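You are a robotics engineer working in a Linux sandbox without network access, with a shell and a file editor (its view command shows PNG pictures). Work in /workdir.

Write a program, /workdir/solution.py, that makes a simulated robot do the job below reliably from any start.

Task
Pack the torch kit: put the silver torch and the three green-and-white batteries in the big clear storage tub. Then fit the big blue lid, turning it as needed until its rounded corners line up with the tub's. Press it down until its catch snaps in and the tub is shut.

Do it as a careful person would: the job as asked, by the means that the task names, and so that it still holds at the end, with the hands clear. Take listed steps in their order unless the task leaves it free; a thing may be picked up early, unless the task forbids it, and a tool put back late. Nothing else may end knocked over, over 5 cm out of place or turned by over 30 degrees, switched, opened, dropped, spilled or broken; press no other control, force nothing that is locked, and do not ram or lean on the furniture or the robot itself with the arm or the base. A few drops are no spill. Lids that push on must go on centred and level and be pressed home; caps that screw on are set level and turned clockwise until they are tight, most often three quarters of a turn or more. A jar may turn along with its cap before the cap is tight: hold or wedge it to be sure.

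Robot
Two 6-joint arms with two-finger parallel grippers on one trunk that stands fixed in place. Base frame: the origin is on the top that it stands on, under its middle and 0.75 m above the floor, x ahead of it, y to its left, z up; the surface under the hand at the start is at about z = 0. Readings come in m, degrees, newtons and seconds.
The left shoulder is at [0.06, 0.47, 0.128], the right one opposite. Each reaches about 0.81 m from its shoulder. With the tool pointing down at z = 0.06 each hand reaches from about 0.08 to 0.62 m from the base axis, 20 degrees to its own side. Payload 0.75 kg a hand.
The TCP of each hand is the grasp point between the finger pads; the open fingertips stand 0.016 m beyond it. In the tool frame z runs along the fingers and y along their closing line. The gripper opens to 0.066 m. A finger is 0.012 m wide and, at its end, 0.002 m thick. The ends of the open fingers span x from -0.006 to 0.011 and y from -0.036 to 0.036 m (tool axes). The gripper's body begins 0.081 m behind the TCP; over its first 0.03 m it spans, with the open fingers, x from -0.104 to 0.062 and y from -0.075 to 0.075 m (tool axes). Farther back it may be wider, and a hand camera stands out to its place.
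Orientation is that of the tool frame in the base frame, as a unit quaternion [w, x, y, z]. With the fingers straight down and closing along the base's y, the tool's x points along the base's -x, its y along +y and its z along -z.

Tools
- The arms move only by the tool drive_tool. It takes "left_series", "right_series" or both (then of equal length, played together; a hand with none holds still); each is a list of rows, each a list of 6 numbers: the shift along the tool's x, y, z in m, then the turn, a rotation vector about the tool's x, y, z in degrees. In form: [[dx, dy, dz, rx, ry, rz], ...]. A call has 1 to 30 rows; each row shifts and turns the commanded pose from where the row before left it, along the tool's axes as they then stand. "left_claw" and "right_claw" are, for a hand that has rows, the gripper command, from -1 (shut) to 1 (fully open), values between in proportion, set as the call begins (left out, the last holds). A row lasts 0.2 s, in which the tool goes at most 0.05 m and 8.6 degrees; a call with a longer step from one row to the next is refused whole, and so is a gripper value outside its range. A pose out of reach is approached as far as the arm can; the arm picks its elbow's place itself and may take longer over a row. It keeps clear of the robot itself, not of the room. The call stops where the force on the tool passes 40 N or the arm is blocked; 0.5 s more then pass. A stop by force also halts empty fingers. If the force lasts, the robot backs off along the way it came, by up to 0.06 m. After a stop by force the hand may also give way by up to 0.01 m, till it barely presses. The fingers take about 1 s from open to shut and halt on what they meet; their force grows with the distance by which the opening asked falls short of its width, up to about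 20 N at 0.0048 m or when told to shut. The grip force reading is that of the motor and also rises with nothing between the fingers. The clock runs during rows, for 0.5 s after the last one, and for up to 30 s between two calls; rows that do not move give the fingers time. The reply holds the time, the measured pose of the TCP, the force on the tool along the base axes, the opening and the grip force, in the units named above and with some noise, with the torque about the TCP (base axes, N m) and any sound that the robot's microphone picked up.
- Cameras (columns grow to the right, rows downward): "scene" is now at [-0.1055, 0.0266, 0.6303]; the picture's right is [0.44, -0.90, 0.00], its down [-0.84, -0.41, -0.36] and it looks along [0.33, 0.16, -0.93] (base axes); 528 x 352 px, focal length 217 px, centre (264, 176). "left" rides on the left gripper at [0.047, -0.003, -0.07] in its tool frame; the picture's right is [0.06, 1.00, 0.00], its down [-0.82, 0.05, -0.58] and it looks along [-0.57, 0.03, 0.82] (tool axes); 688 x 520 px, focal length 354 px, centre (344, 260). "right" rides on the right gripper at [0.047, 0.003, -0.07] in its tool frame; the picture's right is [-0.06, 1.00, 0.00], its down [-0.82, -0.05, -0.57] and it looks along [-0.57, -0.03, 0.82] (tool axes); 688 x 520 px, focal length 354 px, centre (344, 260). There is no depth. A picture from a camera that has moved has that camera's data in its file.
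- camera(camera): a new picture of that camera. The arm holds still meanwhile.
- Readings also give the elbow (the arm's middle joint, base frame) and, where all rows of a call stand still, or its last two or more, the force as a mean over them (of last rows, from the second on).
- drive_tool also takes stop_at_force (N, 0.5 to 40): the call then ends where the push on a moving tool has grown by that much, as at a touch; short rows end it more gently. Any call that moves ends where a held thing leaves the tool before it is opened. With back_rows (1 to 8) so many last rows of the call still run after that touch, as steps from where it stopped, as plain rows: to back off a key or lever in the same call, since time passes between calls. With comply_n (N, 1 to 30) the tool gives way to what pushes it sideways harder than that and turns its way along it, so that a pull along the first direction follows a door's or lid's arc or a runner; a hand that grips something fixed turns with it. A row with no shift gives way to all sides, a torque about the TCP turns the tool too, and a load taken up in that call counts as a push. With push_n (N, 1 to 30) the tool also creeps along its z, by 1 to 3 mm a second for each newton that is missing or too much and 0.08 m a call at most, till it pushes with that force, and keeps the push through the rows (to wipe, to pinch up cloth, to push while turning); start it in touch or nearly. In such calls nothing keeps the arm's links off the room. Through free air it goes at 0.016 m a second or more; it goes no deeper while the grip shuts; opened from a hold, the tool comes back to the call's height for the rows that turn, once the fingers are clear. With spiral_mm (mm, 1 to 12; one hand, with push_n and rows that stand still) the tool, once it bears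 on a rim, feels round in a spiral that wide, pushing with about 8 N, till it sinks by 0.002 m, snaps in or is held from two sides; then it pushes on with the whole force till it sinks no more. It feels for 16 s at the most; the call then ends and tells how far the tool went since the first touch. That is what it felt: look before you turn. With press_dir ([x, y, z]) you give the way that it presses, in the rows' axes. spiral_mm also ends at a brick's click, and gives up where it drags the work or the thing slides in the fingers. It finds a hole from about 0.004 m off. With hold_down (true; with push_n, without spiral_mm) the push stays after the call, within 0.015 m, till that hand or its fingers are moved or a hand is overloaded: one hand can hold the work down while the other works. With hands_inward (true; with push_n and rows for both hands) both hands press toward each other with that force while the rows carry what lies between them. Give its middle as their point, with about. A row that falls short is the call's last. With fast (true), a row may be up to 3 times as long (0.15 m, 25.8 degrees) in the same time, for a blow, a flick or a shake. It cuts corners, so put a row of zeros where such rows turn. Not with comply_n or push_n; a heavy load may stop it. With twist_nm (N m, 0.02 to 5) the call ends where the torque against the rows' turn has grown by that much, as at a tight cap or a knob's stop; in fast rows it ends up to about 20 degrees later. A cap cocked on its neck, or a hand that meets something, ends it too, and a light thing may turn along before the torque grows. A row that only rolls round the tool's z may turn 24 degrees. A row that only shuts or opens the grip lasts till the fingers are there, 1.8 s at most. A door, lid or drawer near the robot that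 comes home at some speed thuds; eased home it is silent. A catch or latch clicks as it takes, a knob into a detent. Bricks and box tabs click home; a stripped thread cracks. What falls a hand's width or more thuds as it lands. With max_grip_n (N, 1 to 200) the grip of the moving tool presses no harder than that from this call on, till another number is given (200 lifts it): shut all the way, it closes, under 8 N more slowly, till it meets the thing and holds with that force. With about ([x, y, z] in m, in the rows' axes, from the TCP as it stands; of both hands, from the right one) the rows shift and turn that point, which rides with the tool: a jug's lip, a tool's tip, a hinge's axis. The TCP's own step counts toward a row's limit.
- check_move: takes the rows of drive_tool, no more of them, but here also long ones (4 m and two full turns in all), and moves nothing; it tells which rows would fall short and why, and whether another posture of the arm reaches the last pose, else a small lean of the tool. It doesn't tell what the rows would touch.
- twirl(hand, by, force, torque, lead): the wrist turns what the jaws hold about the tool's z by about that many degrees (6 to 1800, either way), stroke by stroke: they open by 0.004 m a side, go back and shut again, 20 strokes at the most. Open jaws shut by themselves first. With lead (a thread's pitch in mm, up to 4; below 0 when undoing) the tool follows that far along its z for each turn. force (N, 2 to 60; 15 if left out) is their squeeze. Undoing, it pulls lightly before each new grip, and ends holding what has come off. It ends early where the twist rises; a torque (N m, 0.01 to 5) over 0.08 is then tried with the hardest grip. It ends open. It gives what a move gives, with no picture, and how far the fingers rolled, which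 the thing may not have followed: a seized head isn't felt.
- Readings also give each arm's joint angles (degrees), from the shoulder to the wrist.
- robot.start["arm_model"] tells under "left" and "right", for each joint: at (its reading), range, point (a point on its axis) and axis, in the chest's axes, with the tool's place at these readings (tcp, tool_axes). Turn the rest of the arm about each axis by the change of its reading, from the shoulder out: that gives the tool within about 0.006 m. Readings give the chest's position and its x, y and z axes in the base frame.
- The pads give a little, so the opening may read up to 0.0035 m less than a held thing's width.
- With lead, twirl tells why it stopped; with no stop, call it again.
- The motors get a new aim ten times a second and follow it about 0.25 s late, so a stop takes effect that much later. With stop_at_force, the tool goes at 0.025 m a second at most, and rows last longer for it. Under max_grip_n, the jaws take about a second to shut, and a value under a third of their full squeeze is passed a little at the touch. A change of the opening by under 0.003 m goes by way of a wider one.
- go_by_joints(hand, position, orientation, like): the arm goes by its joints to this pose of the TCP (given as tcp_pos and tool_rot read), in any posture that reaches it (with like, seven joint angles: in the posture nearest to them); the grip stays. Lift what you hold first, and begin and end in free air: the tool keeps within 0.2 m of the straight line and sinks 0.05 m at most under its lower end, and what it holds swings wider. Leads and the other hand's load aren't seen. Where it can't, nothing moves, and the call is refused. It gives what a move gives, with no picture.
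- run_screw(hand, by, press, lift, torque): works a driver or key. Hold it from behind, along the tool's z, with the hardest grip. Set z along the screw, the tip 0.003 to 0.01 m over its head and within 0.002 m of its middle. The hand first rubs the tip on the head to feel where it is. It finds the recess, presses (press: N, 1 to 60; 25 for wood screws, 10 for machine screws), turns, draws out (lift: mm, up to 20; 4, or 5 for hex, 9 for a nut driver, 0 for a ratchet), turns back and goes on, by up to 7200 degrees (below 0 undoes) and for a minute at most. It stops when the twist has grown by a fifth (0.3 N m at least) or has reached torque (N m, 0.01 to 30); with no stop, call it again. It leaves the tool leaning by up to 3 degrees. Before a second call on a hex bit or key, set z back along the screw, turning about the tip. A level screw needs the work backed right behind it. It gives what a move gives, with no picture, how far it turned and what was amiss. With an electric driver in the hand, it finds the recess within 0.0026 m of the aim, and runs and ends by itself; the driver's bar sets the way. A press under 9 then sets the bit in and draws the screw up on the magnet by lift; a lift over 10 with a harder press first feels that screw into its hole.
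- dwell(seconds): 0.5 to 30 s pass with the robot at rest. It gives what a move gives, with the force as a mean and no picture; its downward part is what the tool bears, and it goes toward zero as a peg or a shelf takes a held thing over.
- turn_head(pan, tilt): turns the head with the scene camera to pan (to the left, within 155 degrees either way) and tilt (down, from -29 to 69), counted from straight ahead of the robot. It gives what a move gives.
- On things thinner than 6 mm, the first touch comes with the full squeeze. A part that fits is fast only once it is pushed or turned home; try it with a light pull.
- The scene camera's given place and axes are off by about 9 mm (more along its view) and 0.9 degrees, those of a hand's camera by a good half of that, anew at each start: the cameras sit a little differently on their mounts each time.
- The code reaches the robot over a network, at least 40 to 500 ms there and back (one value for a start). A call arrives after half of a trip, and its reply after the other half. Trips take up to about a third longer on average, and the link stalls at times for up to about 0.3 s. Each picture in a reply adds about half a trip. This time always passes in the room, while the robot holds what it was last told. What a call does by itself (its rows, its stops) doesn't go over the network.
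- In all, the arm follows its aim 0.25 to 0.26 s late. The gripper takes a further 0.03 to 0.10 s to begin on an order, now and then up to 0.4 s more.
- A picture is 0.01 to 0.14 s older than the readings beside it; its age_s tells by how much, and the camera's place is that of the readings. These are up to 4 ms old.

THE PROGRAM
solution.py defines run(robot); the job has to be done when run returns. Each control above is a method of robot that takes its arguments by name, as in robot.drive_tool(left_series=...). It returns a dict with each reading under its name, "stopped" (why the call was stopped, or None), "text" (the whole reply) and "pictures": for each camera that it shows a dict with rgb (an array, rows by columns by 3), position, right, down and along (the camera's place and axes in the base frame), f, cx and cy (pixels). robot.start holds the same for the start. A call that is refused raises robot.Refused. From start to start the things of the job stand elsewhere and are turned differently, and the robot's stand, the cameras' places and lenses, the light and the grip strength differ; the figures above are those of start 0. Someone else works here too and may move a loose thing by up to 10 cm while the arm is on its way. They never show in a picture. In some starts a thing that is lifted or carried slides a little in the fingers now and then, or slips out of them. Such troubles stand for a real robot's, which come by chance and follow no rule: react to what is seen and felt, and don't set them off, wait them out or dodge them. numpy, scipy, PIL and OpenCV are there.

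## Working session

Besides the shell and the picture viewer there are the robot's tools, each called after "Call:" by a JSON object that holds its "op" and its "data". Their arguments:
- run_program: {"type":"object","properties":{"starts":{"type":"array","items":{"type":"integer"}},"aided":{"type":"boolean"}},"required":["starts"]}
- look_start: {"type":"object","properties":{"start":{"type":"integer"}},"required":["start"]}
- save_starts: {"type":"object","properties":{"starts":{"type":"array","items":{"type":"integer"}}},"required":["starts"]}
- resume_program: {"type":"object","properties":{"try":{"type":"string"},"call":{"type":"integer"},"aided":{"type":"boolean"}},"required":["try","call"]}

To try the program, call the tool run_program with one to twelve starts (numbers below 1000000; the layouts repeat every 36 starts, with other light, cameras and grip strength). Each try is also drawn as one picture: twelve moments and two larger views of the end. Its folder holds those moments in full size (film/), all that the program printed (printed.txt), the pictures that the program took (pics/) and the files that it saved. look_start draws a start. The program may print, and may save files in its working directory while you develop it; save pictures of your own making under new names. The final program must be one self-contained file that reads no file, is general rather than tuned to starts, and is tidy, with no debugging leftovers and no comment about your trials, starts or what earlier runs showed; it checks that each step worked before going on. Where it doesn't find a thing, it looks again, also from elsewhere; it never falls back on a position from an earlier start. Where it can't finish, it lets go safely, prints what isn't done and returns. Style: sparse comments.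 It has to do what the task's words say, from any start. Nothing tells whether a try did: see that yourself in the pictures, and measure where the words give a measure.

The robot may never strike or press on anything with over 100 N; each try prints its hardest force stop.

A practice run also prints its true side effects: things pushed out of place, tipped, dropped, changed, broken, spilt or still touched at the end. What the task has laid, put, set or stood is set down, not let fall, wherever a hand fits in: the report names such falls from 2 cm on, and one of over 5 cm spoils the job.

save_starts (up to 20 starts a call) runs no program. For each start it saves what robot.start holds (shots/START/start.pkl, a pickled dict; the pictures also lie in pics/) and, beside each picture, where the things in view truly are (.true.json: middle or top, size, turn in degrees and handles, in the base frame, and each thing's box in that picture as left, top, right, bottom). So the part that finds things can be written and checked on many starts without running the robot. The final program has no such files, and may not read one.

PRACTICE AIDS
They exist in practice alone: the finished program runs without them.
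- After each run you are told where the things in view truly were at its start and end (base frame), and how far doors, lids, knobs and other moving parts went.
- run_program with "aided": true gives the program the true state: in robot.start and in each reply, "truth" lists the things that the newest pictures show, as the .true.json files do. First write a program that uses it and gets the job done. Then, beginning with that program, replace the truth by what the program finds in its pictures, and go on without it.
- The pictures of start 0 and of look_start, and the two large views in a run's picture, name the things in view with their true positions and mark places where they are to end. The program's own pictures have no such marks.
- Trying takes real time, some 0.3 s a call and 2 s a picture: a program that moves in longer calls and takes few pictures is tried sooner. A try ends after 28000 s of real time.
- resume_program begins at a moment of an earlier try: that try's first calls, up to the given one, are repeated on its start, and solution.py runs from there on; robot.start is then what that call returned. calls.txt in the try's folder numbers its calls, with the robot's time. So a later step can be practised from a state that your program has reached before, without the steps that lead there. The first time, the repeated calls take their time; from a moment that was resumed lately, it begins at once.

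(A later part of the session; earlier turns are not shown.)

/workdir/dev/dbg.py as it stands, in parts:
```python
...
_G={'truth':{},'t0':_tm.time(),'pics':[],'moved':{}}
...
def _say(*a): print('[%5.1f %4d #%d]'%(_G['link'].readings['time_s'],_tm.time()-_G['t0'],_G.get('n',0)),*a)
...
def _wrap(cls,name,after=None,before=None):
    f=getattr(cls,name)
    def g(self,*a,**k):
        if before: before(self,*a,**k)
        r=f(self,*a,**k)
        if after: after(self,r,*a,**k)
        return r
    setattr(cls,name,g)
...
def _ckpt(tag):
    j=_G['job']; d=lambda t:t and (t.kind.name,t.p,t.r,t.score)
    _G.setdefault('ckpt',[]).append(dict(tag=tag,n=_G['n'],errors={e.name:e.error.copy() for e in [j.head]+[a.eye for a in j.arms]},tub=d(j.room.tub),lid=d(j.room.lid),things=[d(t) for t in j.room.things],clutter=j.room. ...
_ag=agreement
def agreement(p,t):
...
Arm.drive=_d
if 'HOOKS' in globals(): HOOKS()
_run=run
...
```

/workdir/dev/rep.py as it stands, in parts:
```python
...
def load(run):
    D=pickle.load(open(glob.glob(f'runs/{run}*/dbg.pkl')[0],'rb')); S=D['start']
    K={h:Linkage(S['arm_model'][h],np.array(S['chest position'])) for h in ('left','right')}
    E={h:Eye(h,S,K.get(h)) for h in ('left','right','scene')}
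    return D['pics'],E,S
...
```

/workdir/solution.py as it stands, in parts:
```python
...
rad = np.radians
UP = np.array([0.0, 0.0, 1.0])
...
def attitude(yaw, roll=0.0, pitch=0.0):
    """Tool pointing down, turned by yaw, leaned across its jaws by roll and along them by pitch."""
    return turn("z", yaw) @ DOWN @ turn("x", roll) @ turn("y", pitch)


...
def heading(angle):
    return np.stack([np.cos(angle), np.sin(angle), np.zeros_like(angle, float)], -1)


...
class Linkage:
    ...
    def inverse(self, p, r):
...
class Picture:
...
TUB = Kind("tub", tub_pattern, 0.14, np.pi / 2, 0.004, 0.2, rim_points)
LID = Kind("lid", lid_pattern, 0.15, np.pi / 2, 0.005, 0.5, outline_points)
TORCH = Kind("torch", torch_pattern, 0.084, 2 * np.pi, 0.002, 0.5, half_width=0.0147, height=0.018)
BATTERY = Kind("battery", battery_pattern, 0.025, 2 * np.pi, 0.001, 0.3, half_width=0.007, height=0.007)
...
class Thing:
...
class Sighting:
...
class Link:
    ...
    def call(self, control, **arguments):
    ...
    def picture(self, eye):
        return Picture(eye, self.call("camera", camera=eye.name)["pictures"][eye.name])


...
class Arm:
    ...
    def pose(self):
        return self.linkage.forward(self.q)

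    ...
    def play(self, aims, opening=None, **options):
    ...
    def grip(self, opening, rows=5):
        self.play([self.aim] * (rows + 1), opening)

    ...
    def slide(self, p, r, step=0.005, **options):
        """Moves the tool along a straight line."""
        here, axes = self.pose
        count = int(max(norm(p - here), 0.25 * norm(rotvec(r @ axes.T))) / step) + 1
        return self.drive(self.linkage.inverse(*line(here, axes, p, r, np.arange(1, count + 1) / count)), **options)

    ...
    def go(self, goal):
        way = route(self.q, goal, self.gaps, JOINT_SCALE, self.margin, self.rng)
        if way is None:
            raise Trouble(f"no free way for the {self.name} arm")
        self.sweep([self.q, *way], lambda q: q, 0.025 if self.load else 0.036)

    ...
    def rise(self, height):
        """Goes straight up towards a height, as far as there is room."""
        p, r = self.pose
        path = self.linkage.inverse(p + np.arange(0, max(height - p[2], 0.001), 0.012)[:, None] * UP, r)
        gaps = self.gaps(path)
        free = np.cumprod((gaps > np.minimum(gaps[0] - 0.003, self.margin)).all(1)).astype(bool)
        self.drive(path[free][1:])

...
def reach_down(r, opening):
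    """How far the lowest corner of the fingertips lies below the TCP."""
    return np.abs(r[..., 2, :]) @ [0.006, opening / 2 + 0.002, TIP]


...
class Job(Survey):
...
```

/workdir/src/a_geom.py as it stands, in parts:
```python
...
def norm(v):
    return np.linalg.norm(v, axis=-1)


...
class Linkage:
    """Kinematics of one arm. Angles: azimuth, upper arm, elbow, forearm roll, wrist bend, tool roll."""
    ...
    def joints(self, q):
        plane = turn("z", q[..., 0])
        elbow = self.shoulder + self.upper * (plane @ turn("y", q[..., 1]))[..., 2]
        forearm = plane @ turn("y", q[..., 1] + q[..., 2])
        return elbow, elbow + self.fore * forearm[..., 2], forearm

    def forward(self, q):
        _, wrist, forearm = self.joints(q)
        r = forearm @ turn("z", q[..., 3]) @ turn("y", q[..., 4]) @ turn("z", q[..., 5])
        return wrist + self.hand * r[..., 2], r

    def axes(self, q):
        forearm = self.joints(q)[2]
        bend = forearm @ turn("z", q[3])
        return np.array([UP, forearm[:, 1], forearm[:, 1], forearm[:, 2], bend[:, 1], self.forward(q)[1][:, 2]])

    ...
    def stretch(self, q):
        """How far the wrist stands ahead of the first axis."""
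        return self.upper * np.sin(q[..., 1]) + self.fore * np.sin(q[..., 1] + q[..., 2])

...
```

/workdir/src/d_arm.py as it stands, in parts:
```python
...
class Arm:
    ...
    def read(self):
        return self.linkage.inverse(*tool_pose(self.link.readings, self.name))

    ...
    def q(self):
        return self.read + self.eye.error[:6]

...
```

```bash
cd /workdir; head -70 runs/020_start6/printed.txt | cut -c1-420
```

```text
[ 18.4   24 #7] find tub at [272. -69.  -0.] err [-17.5  10.9  -0. ] yaw 0.6 sc 190.00
[157.2  239 #48]  tub moved 0.3 tub at [292. -77.   0.] err [1.5 2.6 0. ] yaw 0.8 sc 187.00
[161.7  245 #52] find lid at [ 293. -370.   -0.] err [ 3.5 -0.2 -0. ] yaw -0.6 sc 93.00
[164.4  250 #55] bearings tub at [292. -77.   0.] err [1.5 2.6 0. ] yaw 0.8 sc 187.00 wall 0.431 [(19, array([342., 308.])), (4, array([315., 574.])), (20, array([338., 303.]))] resid [0.2 1.1 0.9 1.5 0.4 0.9 0.6 0.5 1.1 1.8 1.5 0.6 0.7 0.7 0.7] [(array([ 0.1, -0.1,  0.1,  2. ,  1.5, -0.8]), array([-0.4,  1.1, -8.1])), (array([ 0.4,  0.3, -0.5, -1. , -0.5,  0.2]), array([ 2.8,  2.3, 12.5]))]
[164.4  254 #56] kit ['torch at [238. 148.  18.] err [7. 9. 0.] yaw 0.0 sc 0.78', 'battery at [171. 265.   7.] err [1. 6. 0.] yaw -1.6 sc 0.77', 'battery at [107. 207.   7.] err [-1.  5.  0.] yaw 0.4 sc 0.77', 'battery at [274. 292.   7.] err [3. 6. 0.] yaw 2.0 sc 0.76']
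[171.3  261 #59]  examine shift 10.4 torch at [232. 140.  18.] err [1. 1. 0.] yaw -1.1 sc 0.79
[171.3  264 #59]  grip left c0.2 lean 7 roll 0 w 0.0294 load [14.9  0.  -3.2]
[182.8  277 #62]  agreement 0.77
[201.8  300 #73]  took w 0.0261 from-plan [-0.4 -0.8  1.8] torch at [236. 146.  66.] err [-2.   2.9  1.5] yaw 0.3 sc 0.79
[211.2  321 #78]  tub moved 1.0 tub at [291. -77.   0.] err [1.4 2.7 0. ] yaw 0.2 sc 172.00
Setback: something is in the way
[213.3  324 #79] recover
[229.2  352 #85]  laid pos-plan [ 1.  -0.2  2.1] lean 7 F [-3.0, 5.4, 5.2]
[236.5  363 #89]  examine shift 2.2 torch at [234. 139.  18.] err [0.3 2.4 0. ] yaw 1.2 sc 0.78
[236.5  367 #89]  grip left c0.2 lean 21 roll 0 w 0.0294 load [14.   0.  -6.4]
[245.3  377 #92]  agreement 0.72
[265.9  400 #104]  took w 0.0270 from-plan [ 1.2 -2.4  2.3] torch at [247. 155.  66.] err [-1.   2.6  1.6] yaw -1.7 sc 0.78
[277.4  422 #109]  tub moved 0.6 tub at [291. -77.  -0.] err [ 1.3  2.8 -0. ] yaw -0.2 sc 173.00
Setback: something is in the way
[280.2  425 #110] recover
[301.4  464 #117]  laid pos-plan [ 3.9 -2.6  2.5] lean 21 F [-1.1, 1.8, 7.5]
[308.1  475 #121]  examine shift 2.7 torch at [239. 136.  18.] err [0.2 2.7 0. ] yaw 1.4 sc 0.79
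[308.1  480 #121]  grip left c0.2 lean 21 roll 0 w 0.0294 load [14.  -0.  -6.4]
[317.9  494 #124]  agreement 0.75
[338.9  521 #136]  took w 0.0269 from-plan [-0.1 -0.6  2.1] torch at [252. 152.  67.] err [-0.3  3.6  2.4] yaw -0.1 sc 0.79
[348.5  546 #140]  tub moved 0.3 tub at [291. -77.  -0.] err [ 1.3  2.8 -0. ] yaw -0.3 sc 174.00
Setback: something is in the way
[351.3  549 #141] recover
[371.1  572 #148]  laid pos-plan [ 2.5 -2.3  2.4] lean 21 F [-4.1, 6.2, 4.9]
[377.9  580 #152]  examine shift 2.1 torch at [243. 134.  18.] err [0.5 3.8 0. ] yaw 0.3 sc 0.80
[377.9  584 #152]  grip left c0.2 lean 21 roll 0 w 0.0294 load [14.  -0.  -6.4]
[386.3  591 #155]  agreement 0.75
[402.9  609 #164]  took w 0.0271 from-plan [0.  0.5 2.6] torch at [256. 149.  68.] err [-0.1  5.1  2.7] yaw 0.5 sc 0.80
[412.4  628 #168]  tub moved 1.0 tub at [291. -77.  -0.] err [ 0.7  2.7 -0. ] yaw -0.1 sc 173.00
Setback: something is in the way
[415.2  632 #169] recover
[438.1  676 #176]  laid pos-plan [ 1.7 -4.6  1.9] lean 22 F [-5.7, 7.6, 7.5]
[444.8  688 #180]  examine shift 2.1 torch at [245. 131.  18.] err [1.6 5.  0. ] yaw 1.0 sc 0.77
[444.8  691 #180]  grip left c0.2 lean 21 roll 0 w 0.0294 load [14.   0.  -6.4]
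[453.1  703 #183]  agreement 0.75
[472.9  727 #194]  took w 0.0271 from-plan [-0.3 -0.9  2.6] torch at [256. 145.  70.] err [0.6 5.  2.9] yaw -0.2 sc 0.77
[483.7  752 #199]  tub moved 0.7 tub at [291. -77.  -0.] err [ 1.4  3.  -0. ] yaw -0.1 sc 175.00
Setback: something is in the way
[486.3  756 #200] recover
[508.9  795 #207]  laid pos-plan [-1.3 -1.3  2.5] lean 22 F [0.6, -0.2, 4.8]
[515.9  807 #211]  examine shift 2.2 torch at [245. 129.  18.] err [2.4 5.1 0. ] yaw 0.2 sc 0.79
[515.9  810 #211]  grip left c0.1 lean 9 roll 7 w 0.0294 load [14.9  0.  -0.9]
[522.9  820 #214]  agreement 0.78
[540.3  847 #224]  took w 0.0269 from-plan [ 0.5 -0.8  1.9] torch at [245. 140.  66.] err [1.  5.7 1.5] yaw -1.5 sc 0.79
[555.2  882 #229]  tub moved 1.4 tub at [291. -77.   0.] err [1.1 3.1 0. ] yaw -0.8 sc 190.00
Setback: something is in the way
[557.9  886 #230] recover
[590.4  950 #239]  laid pos-plan [-1.1  0.2  1.9] lean 10 F [3.5, -4.6, 0.8]
[597.0  962 #242]  examine shift 4.2 torch at [245. 125.  18.] err [1.6 1.7 0. ] yaw 0.3 sc 0.78
[597.0  965 #242]  grip left c0.2 lean 21 roll 0 w 0.0294 load [14.  -0.  -6.4]
[604.4  976 #245]  agreement 0.69
[622.5 1005 #255]  took w 0.0270 from-plan [ 0.5 -2.5  2.5] torch at [257. 142.  67.] err [-2.   1.7  2.4] yaw -1.6 sc 0.78
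[631.4 1023 #259]  tub moved 0.8 tub at [291. -77.  -0.] err [ 0.7  2.9 -0. ] yaw -0.6 sc 163.00
Setback: something is in the way
[634.2 1026 #260] recover
[655.9 1057 #267]  laid pos-plan [ 1.2 -1.7  2. ] lean 21 F [-6.5, 7.5, 4.3]
[662.7 1066 #271]  examine shift 3.5 torch at [248. 123.  18.] err [0.5 3.1 0. ] yaw 0.7 sc 0.77
[662.7 1068 #271]  grip left c0.2 lean 21 roll 0 w 0.0294 load [14.   0.  -6.4]
[669.4 1075 #274]  agreement 0.76
[684.8 1095 #282]  took w 0.0271 from-plan [-0.9  2.7  2.6] torch at [260. 140.  66.] err [-0.1  5.6  2.4] yaw 1.7 sc 0.77
[693.5 1113 #286]  tub moved 1.0 tub at [292. -77.  -0.] err [ 1.5  2.8 -0. ] yaw -0.4 sc 178.00
Setback: something is in the way
[696.3 1117 #287] recover
[723.4 1167 #295]  laid pos-plan [-3.  -0.6  2.2] lean 21 F [-6.2, 13.4, 15.5]
[730.1 1178 #299]  examine shift 3.2 torch at [248. 121.  18.] err [2.  3.3 0. ] yaw 0.4 sc 0.77
```

View /workdir/runs/020_start6/film.png

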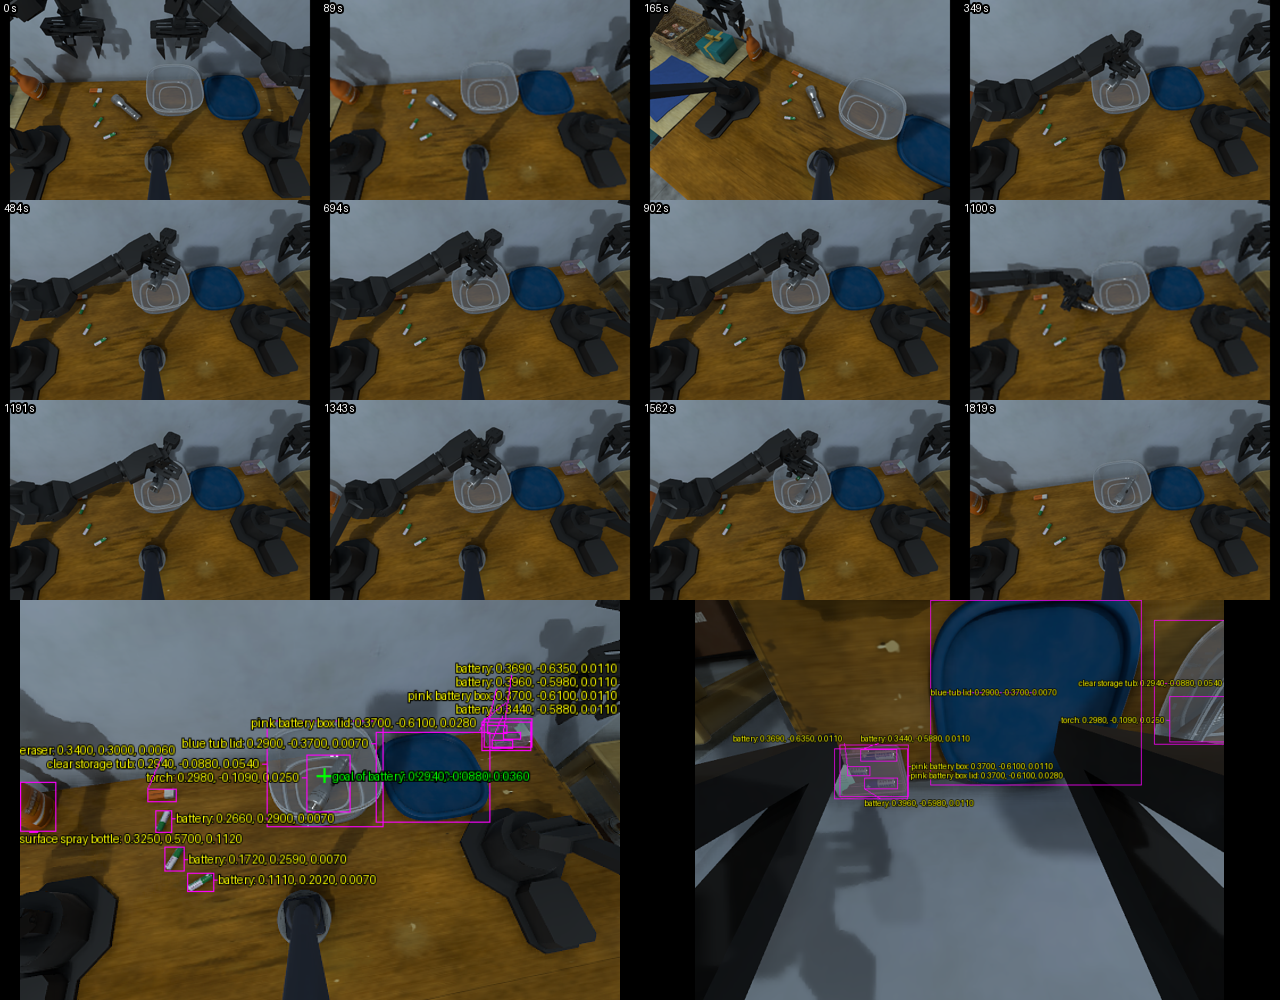

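```bash
cd /workdir && grep -n -A12 "STOP\|heard" runs/020_start6/printed.txt | cut -c1-260 | head -60; head -3 runs/020_start6/calls.txt | cut -c1-300; python - <<'EOF'
import sys; sys.path.insert(0,'dev')
import pickle,numpy as np
np.set_printoptions(precision=1,suppress=True,linewidth=200)
exec(open('src/a_geom.py').read())
D=pickle.load(open('runs/020_start6/dbg.pkl','rb')); S=D['start']
K={h:Linkage(S['arm_model'][h],np.array(S['chest position'])) for h in ('left','right')}
for P in D['plays']:
    if 60<P['n']<86 or 105<P['n']<112:
        k=K[P['arm']]; f=lambda q:k.forward(q+P['err'][:6])[0]*1e3
        print(P['n'],len(P['aims'])-1,'from',f(P['before']),'aim',f(P['aims'][-1]),'got',f(P['after']),'F',P['F'],P['o'].get('stop_at_force'),'w',P['w'],'t',P['t'],(P['stopped'] or '')[:70])
EOF
```

```text
150:[1427.0 2276 #592] STOP stopped in row 4 (left hand): the force on the tool passed its limit at 40 N (the readings
151-[1427.0 2276 #592] drive trouble stopped in row 4 (left hand): the force on the tool passed its limit at 40 N (the readings are from after the stop); the commanded pose is now the measured one aim [-54.8   6.5  88.6  20.3  66.6  73.6] read [-69.2  57.7  21
152-Could not clear the hands: stopped in row 4 (left hand): the force on the tool passed its limit at 40 N (the readings are from after the stop); the commanded pose is now the measured one
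153-[1437.7 2293 #596]  examine shift 5.7 battery at [166. 265.   7.] err [-4.  6.  0.] yaw 0.5 sc 0.88
154-[1437.7 2297 #596]  grip left c0.2 lean 7 roll 0 w 0.014 load [-0.  -0.   9.7]
155-[1454.4 2318 #600]  examine shift 2.1 battery at [166. 263.   7.] err [-4.  4.  0.] yaw 0.8 sc 0.83
156-[1472.0 2340 #609]  took w 0.0128 from-plan [-1.4  1.9  1.1] battery at [172. 261.  57.] err [-5.9  4.9  1.2] yaw 1.0 sc 0.88
157-[1484.3 2364 #614]  tub moved 1.4 tub at [294. -85.  -0.] err [ 0.1  2.7 -0. ] yaw 0.0 sc 207.00
158-Setback: something is in the way
159-[1487.0 2368 #615] recover
160-[1509.0 2405 #622]  laid pos-plan [-1.5  0.5  2.4] lean 6 F [-3.1, 1.6, -1.3]
161-[1515.8 2417 #626]  examine shift 3.9 battery at [107. 204.   7.] err [-1.  2.  0.] yaw 2.9 sc 0.71
162-[1515.8 2420 #626]  grip left c0.1 lean 14 roll 0 w 0.014 load [-0.   0.  10.3]
1 4.7 s drive_tool
2 11.7 s drive_tool
3 14.4 s drive_tool
61 28 from [223.9 296.  249.3] aim [228.9 131.9  96.2] got [226.  134.5  92.6] F [-6.6, 11.7, -0.8] None w 0.054 t 182.8 
63 14 from [226.  134.5  92.6] aim [219.8 129.8  25.8] got [220.5 128.   26.5] F [2.4, -1.9, 5.9] 24 w 0.054 t 186.9 
64 2 from [220.5 128.   26.5] aim [223.4 131.7  23.7] got [220.5 129.8  22. ] F [-0.5, -1.0, 5.3] 30 w 0.054 t 188.0 
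65 2 from [220.5 129.8  22. ] aim [225.2 128.2  27.5] got [222.  131.2  21. ] F [-6.0, 12.1, 0.8] 30 w 0.054 t 189.1 
66 2 from [222.  131.2  21. ] aim [226.4 124.1  37. ] got [221.7 129.5  22.3] F [-1.4, 3.0, -5.3] 30 w 0.054 t 190.3 
67 4 from [221.7 129.5  22.3] aim [218.9 128.9  15.9] got [219.9 128.7  18.3] F [-0.6, 1.1, -0.4] 13 w 0.0538 t 192.6 stopped in row 4 (left hand): the force on the tool changed by as much
68 2 from [219.9 128.7  18.3] aim [219.9 128.7  18.3] got [219.9 128.8  18.3] F [-0.6, -1.4, -1.7] None w 0.0539 t 193.7 
69 5 from [219.9 128.8  18.3] aim [219.9 128.7  18.3] got [220.  128.6  18.4] F [-1.2, 2.9, 0.0] None w 0.0369 t 195.6 
70 2 from [220.  128.6  18.4] aim [221.9 130.3  15.9] got [221.1 128.3  18.4] F [1.5, -5.8, 9.1] 13 w 0.0364 t 196.7 
71 2 from [221.1 128.3  18.4] aim [221.1 128.3  18.4] got [221.1 128.3  18.3] F [-2.8, 4.8, 3.5] None w 0.0364 t 197.8 
72 5 from [221.1 128.3  18.3] aim [221.1 128.3  18.4] got [221.  128.3  18.5] F [-3.8, 5.6, 0.6] None w 0.0261 t 199.7 
73 7 from [221.  128.3  18.5] aim [229.6 131.1  85. ] got [225.5 135.   65. ] F [0.1, -0.8, -12.5] None w 0.0261 t 201.8 
74 7 from [225.5 135.   65. ] aim [227.4 136.3 167.4] got [226.8 136.6 149.2] F [0.0, -1.5, -11.1] None w 0.0263 t 204.0 
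75 19 from [226.8 136.6 149.2] aim [265.8 -79.1 168.4] got [269.1 -78.8 161.1] F [-11.6, 30.8, -11.7] None w 0.0263 t 209.2 
79 27 from [269.  -79.2 161.6] aim [264.8 -80.2  36.7] got [269.6 -79.5 155.1] F [-5.7, 15.8, -8.0] 22 w 0.0263 t 213.3 stopped in row 2 (left hand): the force on the tool changed by as much
81 28 from [269.5 -79.6 155.1] aim [222.5 130.4  59.4] got [221.6 127.5  62.4] F [0.1, -2.5, 3.0] None w 0.0263 t 222.4 
82 8 from [221.6 127.5  62.4] aim [218.7 128.3  27.7] got [220.4 128.1  26.3] F [0.8, -0.4, 3.6] 22 w 0.0263 t 224.7 
83 5 from [220.4 128.1  26.3] aim [221.7 129.7  17.7] got [221.7 128.6  18.6] F [0.8, -3.7, 10.1] 13 w 0.0263 t 226.4 
84 2 from [221.7 128.6  18.6] aim [221.7 128.6  18.6] got [221.7 128.6  18.4] F [-0.8, 2.8, 9.2] None w 0.0263 t 227.5 
85 4 from [221.7 128.6  18.4] aim [221.7 128.6  18.6] got [222.  128.1  18.6] F [-3.0, 5.4, 5.2] None w 0.0382 t 229.2 
106 30 from [236.8 146.9 149.1] aim [306.1 -78.4 168.2] got [309.6 -79.4 165.1] F [-4.3, 10.1, -2.2] None w 0.027 t 275.8 
107 5 from [309.6 -79.4 165.1] aim [304.5 -89.  167.5] got [307.3 -89.  149.3] F [-10.6, 31.6, -10.6] None w 0.027 t 277.4 
110 24 from [307.3 -89.  149.3] aim [304.5 -89.9  35.5] got [307.8 -90.7 140.4] F [7.9, -21.8, 4.6] 22 w 0.027 t 280.2 stopped in row 2 (left hand): the force on the tool changed by as much
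```

```bash
cd /workdir && cat > dev/fric.py <<'EOF'
import sys,glob
import pickle,numpy as np
np.set_printoptions(precision=2,suppress=True,linewidth=200)
exec(open('src/a_geom.py').read())
D=pickle.load(open(glob.glob(f'runs/{sys.argv[1]}*/dbg.pkl')[0],'rb')); S=D['start']
K={h:Linkage(S['arm_model'][h],np.array(S['chest position'])) for h in ('left','right')}
rows=[]
for P in D['plays']:
    k=K[P['arm']]; q=P['after']; p,r=k.forward(q)
    if p[2]<0.04: continue
    el,wr,_=k.joints(q); ax=k.axes(q); F=np.array(P['F'])
    tau=[ax[0]@np.cross(wr-k.shoulder,F),ax[1]@np.cross(wr-k.shoulder,F),ax[2]@np.cross(wr-el,F)]
    rows.append([np.degrees(q[2]),norm(F),abs(F[2]),*tau,k.stretch(q)])
R=np.array(rows)
for a,b in ((18,25),(25,30),(30,35),(35,40),(40,50),(50,60),(60,80),(80,100),(100,150)):
    m=R[(R[:,0]>=a)&(R[:,0]<b)]
    if len(m): print(a,b,len(m),'F',np.percentile(m[:,1],[50,90,100]),'Fz',m[:,2].max(),'tau min',m[:,3:6].min(0),'max',m[:,3:6].max(0),'str %.2f'%m[:,6].mean())
EOF
python dev/fric.py 020; python dev/fric.py 019_start2; python - <<'EOF'
import pickle,numpy as np
D=pickle.load(open('/workdir/runs/020_start6/dbg.pkl','rb'))
for P in D['plays']:
    if 586<P['n']<597 or P['n'] in(79,): print(P['n'],np.degrees(P['before']).round(),np.degrees(P['after']).round(),P['F'],P['opening'],P['w'],P['stopped'])
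EOF
ls -la runs/020_start6/dbg.pkl; df -h /workdir | tail -1
```

```text
18 25 25 F [24.87 34.48 34.98] Fz 11.7 tau min [-0.6  -2.58 -1.21] max [0.58 3.64 1.56] str 0.55
25 30 18 F [26.07 32.44 34.26] Fz 11.2 tau min [-0.48 -2.49 -0.72] max [0.81 5.57 2.53] str 0.55
30 35 15 F [25.8  31.75 31.99] Fz 15.4 tau min [-0.68 -1.64 -0.73] max [0.99 6.22 3.29] str 0.54
35 40 4 F [26.45 29.12 29.31] Fz 9.6 tau min [-0.45 -2.4  -1.3 ] max [ 0.58 -0.84  2.32] str 0.52
40 50 2 F [25.42 26.54 26.83] Fz 6.0 tau min [-0.77 -2.67 -0.52] max [-0.42  5.18  1.32] str 0.50
50 60 5 F [22.71 23.78 24.  ] Fz 10.2 tau min [-0.45 -1.7  -0.65] max [0.5  4.87 2.69] str 0.47
60 80 25 F [10.52 20.88 21.32] Fz 10.4 tau min [-0.54 -2.34 -1.85] max [0.7  4.96 3.08] str 0.41
80 100 132 F [ 8.87 15.6  18.8 ] Fz 12.8 tau min [-0.98 -2.42 -2.3 ] max [0.8  4.87 3.33] str 0.36
100 150 70 F [ 9.39 13.59 17.36] Fz 12.7 tau min [-0.64 -2.31 -2.17] max [0.66 4.67 3.24] str 0.28
25 30 1 F [12.76 12.76 12.76] Fz 11.6 tau min [-0.38  3.33  2.49] max [-0.38  3.33  2.49] str 0.46
30 35 1 F [24.49 24.49 24.49] Fz 12.6 tau min [-0.18 -1.49  1.32] max [-0.18 -1.49  1.32] str 0.46
60 80 8 F [16.28 18.94 20.43] Fz 9.8 tau min [-0.42 -1.99 -1.42] max [0.41 3.4  2.33] str 0.35
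80 100 2 F [ 9.37 10.82 11.18] Fz 8.9 tau min [-0.23  1.45 -1.69] max [0.2  1.95 2.18] str 0.10
100 150 17 F [ 8.23 12.42 14.25] Fz 8.7 tau min [-0.59 -1.82 -2.13] max [0.53 2.77 2.59] str 0.21
79 [-68.  58.  19.  -6.  91.  70.] [-68.  58.  20.  -5.  90.  70.] [-5.7, 15.8, -8.0] None 0.0263 stopped in row 2 (left hand): the force on the tool changed by as much as was asked; the commanded pose now lies on the row's line, as far along as the tool got
587 [-69.  58.  22.   6.  80. -24.] [-69.  59.  20.   6.  80. -26.] [-1.9, 6.3, -0.8] None 0.0274 None
590 [-69.  59.  20.   6.  80. -26.] [-69.  59.  20.   6.  80. -26.] [-5.1, 16.4, -8.0] None 0.0274 stopped in row 1 (left hand): the force on the tool changed by as much as was asked; the commanded pose now lies on the row's line, as far along as the tool got
592 [-69.  59.  20.   6.  80. -26.] [-69.  58.  21.   7.  80. -25.] [-10.8, 30.7, -11.4] None 0.0274 stopped in row 4 (left hand): the force on the tool passed its limit at 40 N (the readings are from after the stop); the commanded pose is now the measured one
593 [-69.  58.  21.   7.  80. -25.] [-69.  58.  21.   7.  80. -25.] [5.6, -13.8, 6.5] 0.066 0.0659 None
594 [-69.  58.  21.   7.  80. -25.] [-68.  39.  65.   5. 118.  25.] [2.2, -3.2, 4.9] None 0.0659 None
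595 [-68.  39.  65.   5. 118.  25.] [-68.  40.  65.   4. 118.  25.] [1.6, -0.5, 4.6] None 0.0659 None
-rw-r--r-- 1 agent agent 116129061 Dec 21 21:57 runs/020_start6/dbg.pkl
/dev/vda        252G  2.1G   80G   3% /
```

```bash
cd /workdir && python - <<'EOF'
s=open('dev/dbg.py').read()
a=s.index("if 'HOOKS' in globals()")
s=s[:a]+'''_rec=Job.recover
def _r(self):
    _G['setbacks']=_G.get('setbacks',0)+1
    if _G['setbacks']>_G.get('most',5): raise SystemExit('too many setbacks')
    return _rec(self)
Job.recover=_r
def _resume(robot,run,n):
    import types,glob
    C=_pk.load(open(glob.glob('/workdir/runs/%s*/ckpt.pkl'%run)[0],'rb')); now=robot.start
    job=Job(types.SimpleNamespace(start=C['start'])); job.link.robot=robot; _G['start']=C['start']; _G['n']=n
    c=[c for c in C['ckpt'] if c['n']<=n][-1]
    if 'time_s' in now: job.link.readings=now
    else: job.link.call('dwell',seconds=0.5)
    _G['link']=job.link
    mk=lambda d:d and Thing({k.name:k for k in (TUB,LID,TORCH,BATTERY)}[d[0]],*d[1:])
    for e in [job.head]+[a.eye for a in job.arms]: e.error=c['errors'][e.name]
    for a,aim in zip(job.arms,c['aims']): a.margin=0.02; a.aim=aim if c['n']==n else a.read
    r=job.room; r.tub,r.lid,r.things,r.clutter,r.wall=mk(c['tub']),mk(c['lid']),[mk(t) for t in c['things']],c['clutter'],c['wall']
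    tubs=[mk(t) for t in c.get('tubs',[])]; eyes={e.name:e for e in [job.head]+[a.eye for a in job.arms]}
    for i,seen,info,k in c.get('sightings',[]):
        pic=Picture(eyes[C['cal'][i]['cam']],C['cal'][i]['data']); t=mk(seen); t.information=info; job.sightings.append(Sighting(pic,t,tubs[k]))
    return job
_run=run
def run(robot):
    _G['start']=robot.start
    try: RESUME(robot) if 'RESUME' in globals() else _run(robot)
    except SystemExit as e: print(e)
    finally:
        _say('end')
        _pk.dump(dict(pics=_G['pics'],plays=_G['plays'],start=_G['start']),open('dbg.pkl','wb'))
        _pk.dump(dict(ckpt=_G.get('ckpt'),start=_G['start'],cal=_G.get('cal')),open('ckpt.pkl','wb'))
'''
s=s.replace("aims=[a.aim for a in j.arms],facing=j.facing))","aims=[a.aim for a in j.arms],facing=j.facing,tubs=[d(t) for t in tubs],sightings=[(e.picture.n,d(e.seen),e.seen.information,tubs.index(e.tub)) for e in j.sightings]))\n    _G.setdefault('cal',{}).update({e.picture.n:dict(cam=e.picture.eye.name,data=e.picture.data) for e in j.sightings})")
s=s.replace("j=_G['job']; d=lambda","j=_G['job']; tubs=list(dict.fromkeys(e.tub for e in j.sightings)); d=lambda")
s=s.replace("_ag=agreement","_wrap(Picture,'__init__',lambda s,r,e,d:s.__dict__.update(n=len(_G.setdefault('made',[])),data=d) or _G['made'].append(0))\n_ag=agreement")
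open('dev/dbg.py','w').write(s)
import pickle
D=pickle.load(open('runs/020_start6/dbg.pkl','rb')); pickle.dump(dict(ckpt=D['ckpt'],start=D['start'],cal={}),open('runs/020_start6/ckpt.pkl','wb'))
print([(c['tag'],c['n']) for c in D['ckpt']][:6])
EOF
cat > mk.sh <<'EOF'
#!/bin/bash
cd /workdir; cat src/*.py > solution.py
if [ "$1" != final ]; then cat dev/dbg.py >> solution.py; if [ -n "$1" ]; then cat $1 >> solution.py; fi; fi
python -c "import solution" && wc -l solution.py
EOF
cat > dev/x1.py <<'EOF'
def RESUME(robot):
    job=_resume(robot,'020',56); room=job.room
    def st(arm,tag): _say(tag,'p',arm.pose[0]*1e3,'F',arm.link.readings[arm.name+'_ft_force'],'elbow %.0f'%np.degrees(arm.q[2]),[l for l in arm.link.readings['text'].split('\n') if 'push' in l][:1])
    arm=job.arms[0]; arm.grip(0.02)
    for x,y,z,pitch in ((0.33,0.2,0,0),(0.2,0.38,0,0),(0.29,-0.06,0.004,25)):
        az=np.arctan2(y-0.47,x-0.06); r=attitude(az,0,rad(pitch))
        if pitch and r[:2,2]@heading(az)[:2]<0: r=attitude(az,0,-rad(pitch))
        p=np.array([x,y,z+reach_down(r,0.02)])
        arm.go(arm.linkage.inverse(p+0.14*UP,r)); st(arm,'entry'); print('target',p*1e3)
        for force,rows in ((1,8),(3,8),(2,4)):
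            arm.slide(p+0.015*UP,r,0.008); st(arm,' above')
            arm.play([arm.aim]*(rows+1),push_n=force,press_dir=(arm.pose[1].T@-UP).tolist()); st(arm,' push %d/%d'%(force,rows))
            if force==1: print(arm.link.readings['text'][:200])
            job.link.call('dwell',seconds=1.0); st(arm,' dwell')
            arm.slide(p+0.05*UP,r,0.008); st(arm,' up')
        arm.rise(0.16)
EOF
./mk.sh dev/x1.py
```

```text
[('bearings', 55), ('pack', 55), ('pack', 56), ('pack', 86), ('pack', 118), ('pack', 149)]
1638 solution.py
```

Call:
{"op": "resume_program", "data": {"try": "020_start6", "call": 56, "aided": true}}

```text
start 6: the program ran to its end; ended at 260 s after 43 calls; force stops 0; side effects: none; picture: runs/021_start6/film.png
truly, at the start (base frame, m): torch middle [0.231, 0.139, 0.022], turned 47.0 degrees; clear storage tub middle [0.29, -0.08, 0.054], turned -90.0 degrees; battery middle [0.108, 0.202, 0.007], turned -67.0 degrees; battery middle [0.271, 0.286, 0.007], turned 160.0 degrees; battery middle [0.17, 0.259, 0.007], turned -30.0 degrees; eraser middle [0.34, 0.3, 0.006], turned -90.0 degrees; surface spray bottle middle [0.325, 0.57, 0.112], turned 0.0 degrees; blue tub lid middle [0.29, -0.37, 0.007], turned -90.0 degrees
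truly, at the end (base frame, m): torch middle [0.231, 0.139, 0.022], turned 47.0 degrees; clear storage tub middle [0.289, -0.077, 0.054], turned -90.0 degrees; battery middle [0.108, 0.202, 0.007], turned -67.0 degrees; battery middle [0.271, 0.286, 0.007], turned 160.0 degrees; battery middle [0.17, 0.259, 0.007], turned -30.0 degrees; blue tub lid middle [0.29, -0.37, 0.007], turned -90.0 degrees; battery middle [0.344, -0.588, 0.011], turned -90.0 degrees; pink battery box lid middle [0.37, -0.61, 0.028], turned to -0.0 degrees (shut 0.0, open 110.0); pink battery box middle [0.37, -0.61, 0.011], turned -90.0 degrees; battery middle [0.396, -0.598, 0.011], turned -89.0 degrees; battery middle [0.369, -0.635, 0.011], turned -93.0 degrees; eraser middle [0.34, 0.3, 0.006], turned -90.0 degrees
truly, parts that move: pink battery box lid turns from 0 (shut) to 110 (open) degrees: -0 at the start, -0 to -0 on the way, -0 at the end
 []
[202.2  254 #72] entry p [200.4 379.3 154.8] F [9.1, -7.7, 2.3] elbow 124 []
target [200. 380.  16.]
[206.1  259 #73]  above p [201.9 379.1  31.9] F [0.4, -1.6, 7.7] elbow 142 []
[208.4  263 #74]  push 1/8 p [201.8 379.2  30.5] F [0.4, 0.0, 8.7] elbow 143 []
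time_s: 208.4
left_tcp_pos: [0.2036, 0.3718, 0.0306]
left_tool_rot: [0.014, 0.273, 0.962, -0.019]
left_ft_force: [0.4, 0.0, 8.7]
left_mean force: [-0.42, -0.05, 8.14]
left_ft_torque: [0.2, 0.33, 0.02]
[210.1  265 #75]  dwell p [201.5 379.4  30.2] F [-2.4, 0.2, 6.8] elbow 143 []
[211.8  267 #76]  up p [199.5 380.8  63.7] F [2.7, -1.7, -11.0] elbow 139 []
[213.5  269 #77]  above p [202.3 378.4  33.1] F [0.5, -0.9, 7.4] elbow 142 []
[215.8  272 #78]  push 3/8 p [201.8 378.4  28.9] F [2.5, -0.7, 5.0] elbow 142 []
[217.6  274 #79]  dwell p [201.4 378.7  28.6] F [1.9, 0.2, 6.0] elbow 142 []
[219.3  277 #80]  up p [200.6 380.1  63.1] F [1.2, -3.5, -11.3] elbow 138 []
[221.0  279 #81]  above p [199.7 378.4  32.5] F [1.0, 0.2, 7.4] elbow 142 []
[222.5  282 #82]  push 2/4 p [200.1 378.3  31. ] F [-1.2, 0.8, 7.4] elbow 142 []
[224.2  283 #83]  dwell p [199.8 378.6  30.7] F [-1.5, -0.3, 7.6] elbow 142 []
[225.9  285 #84]  up p [199.8 379.7  64.1] F [1.3, -2.7, -11.2] elbow 139 []
[233.3  296 #86] entry p [290.8 -59.3 166.4] F [-7.9, 19.2, -4.1] elbow 55 []
target [290. -60.  21.]
[237.5  302 #87]  above p [290.1 -61.2  40.8] F [2.1, -3.0, 5.9] elbow 68 []
[239.8  305 #88]  push 1/8 p [290.2 -61.6  37. ] F [0.6, -2.7, 5.0] elbow 68 []
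time_s: 239.8
left_tcp_pos: [0.2874, -0.0681, 0.0386]
left_tool_rot: [0.188, 0.534, 0.813, -0.135]
left_ft_force: [0.6, -2.7, 5.0]
left_mean force: [1.92, -3.12, 5.82]
left_ft_torque: [0.34, 0.17, -0.
[241.5  308 #89]  dwell p [290.  -61.1  36.7] F [1.7, -0.8, 4.3] elbow 68 []
[243.2  310 #90]  up p [290.4 -59.4  69.9] F [-0.9, 0.2, -9.1] elbow 66 []
[244.9  312 #91]  above p [289.7 -60.6  36.7] F [2.5, -3.0, 4.8] elbow 68 []
[247.2  316 #92]  push 3/8 p [290.4 -63.1  24.7] F [3.0, -3.0, 11.5] elbow 69 []
[248.9  319 #93]  dwell p [290.4 -63.2  24.7] F [1.7, -2.7, 11.6] elbow 69 []
[250.8  322 #94]  up p [288.7 -54.8  49.8] F [-2.2, -0.2, -8.9] elbow 67 []
[251.9  324 #95]  above p [289.5 -61.2  36.7] F [1.5, -3.5, 5.6] elbow 68 []
[253.5  326 #96]  push 2/4 p [289.5 -61.9  28.9] F [1.9, -2.6, 5.8] elbow 68 []
[255.2  328 #97]  dwell p [289.4 -61.6  27.9] F [1.3, -2.5, 5.6] elbow 68 []
[257.1  331 #98]  up p [290.7 -59.1  62.1] F [-0.7, 0.5, -8.0] elbow 66 []
[259.6  335 #99] end
```

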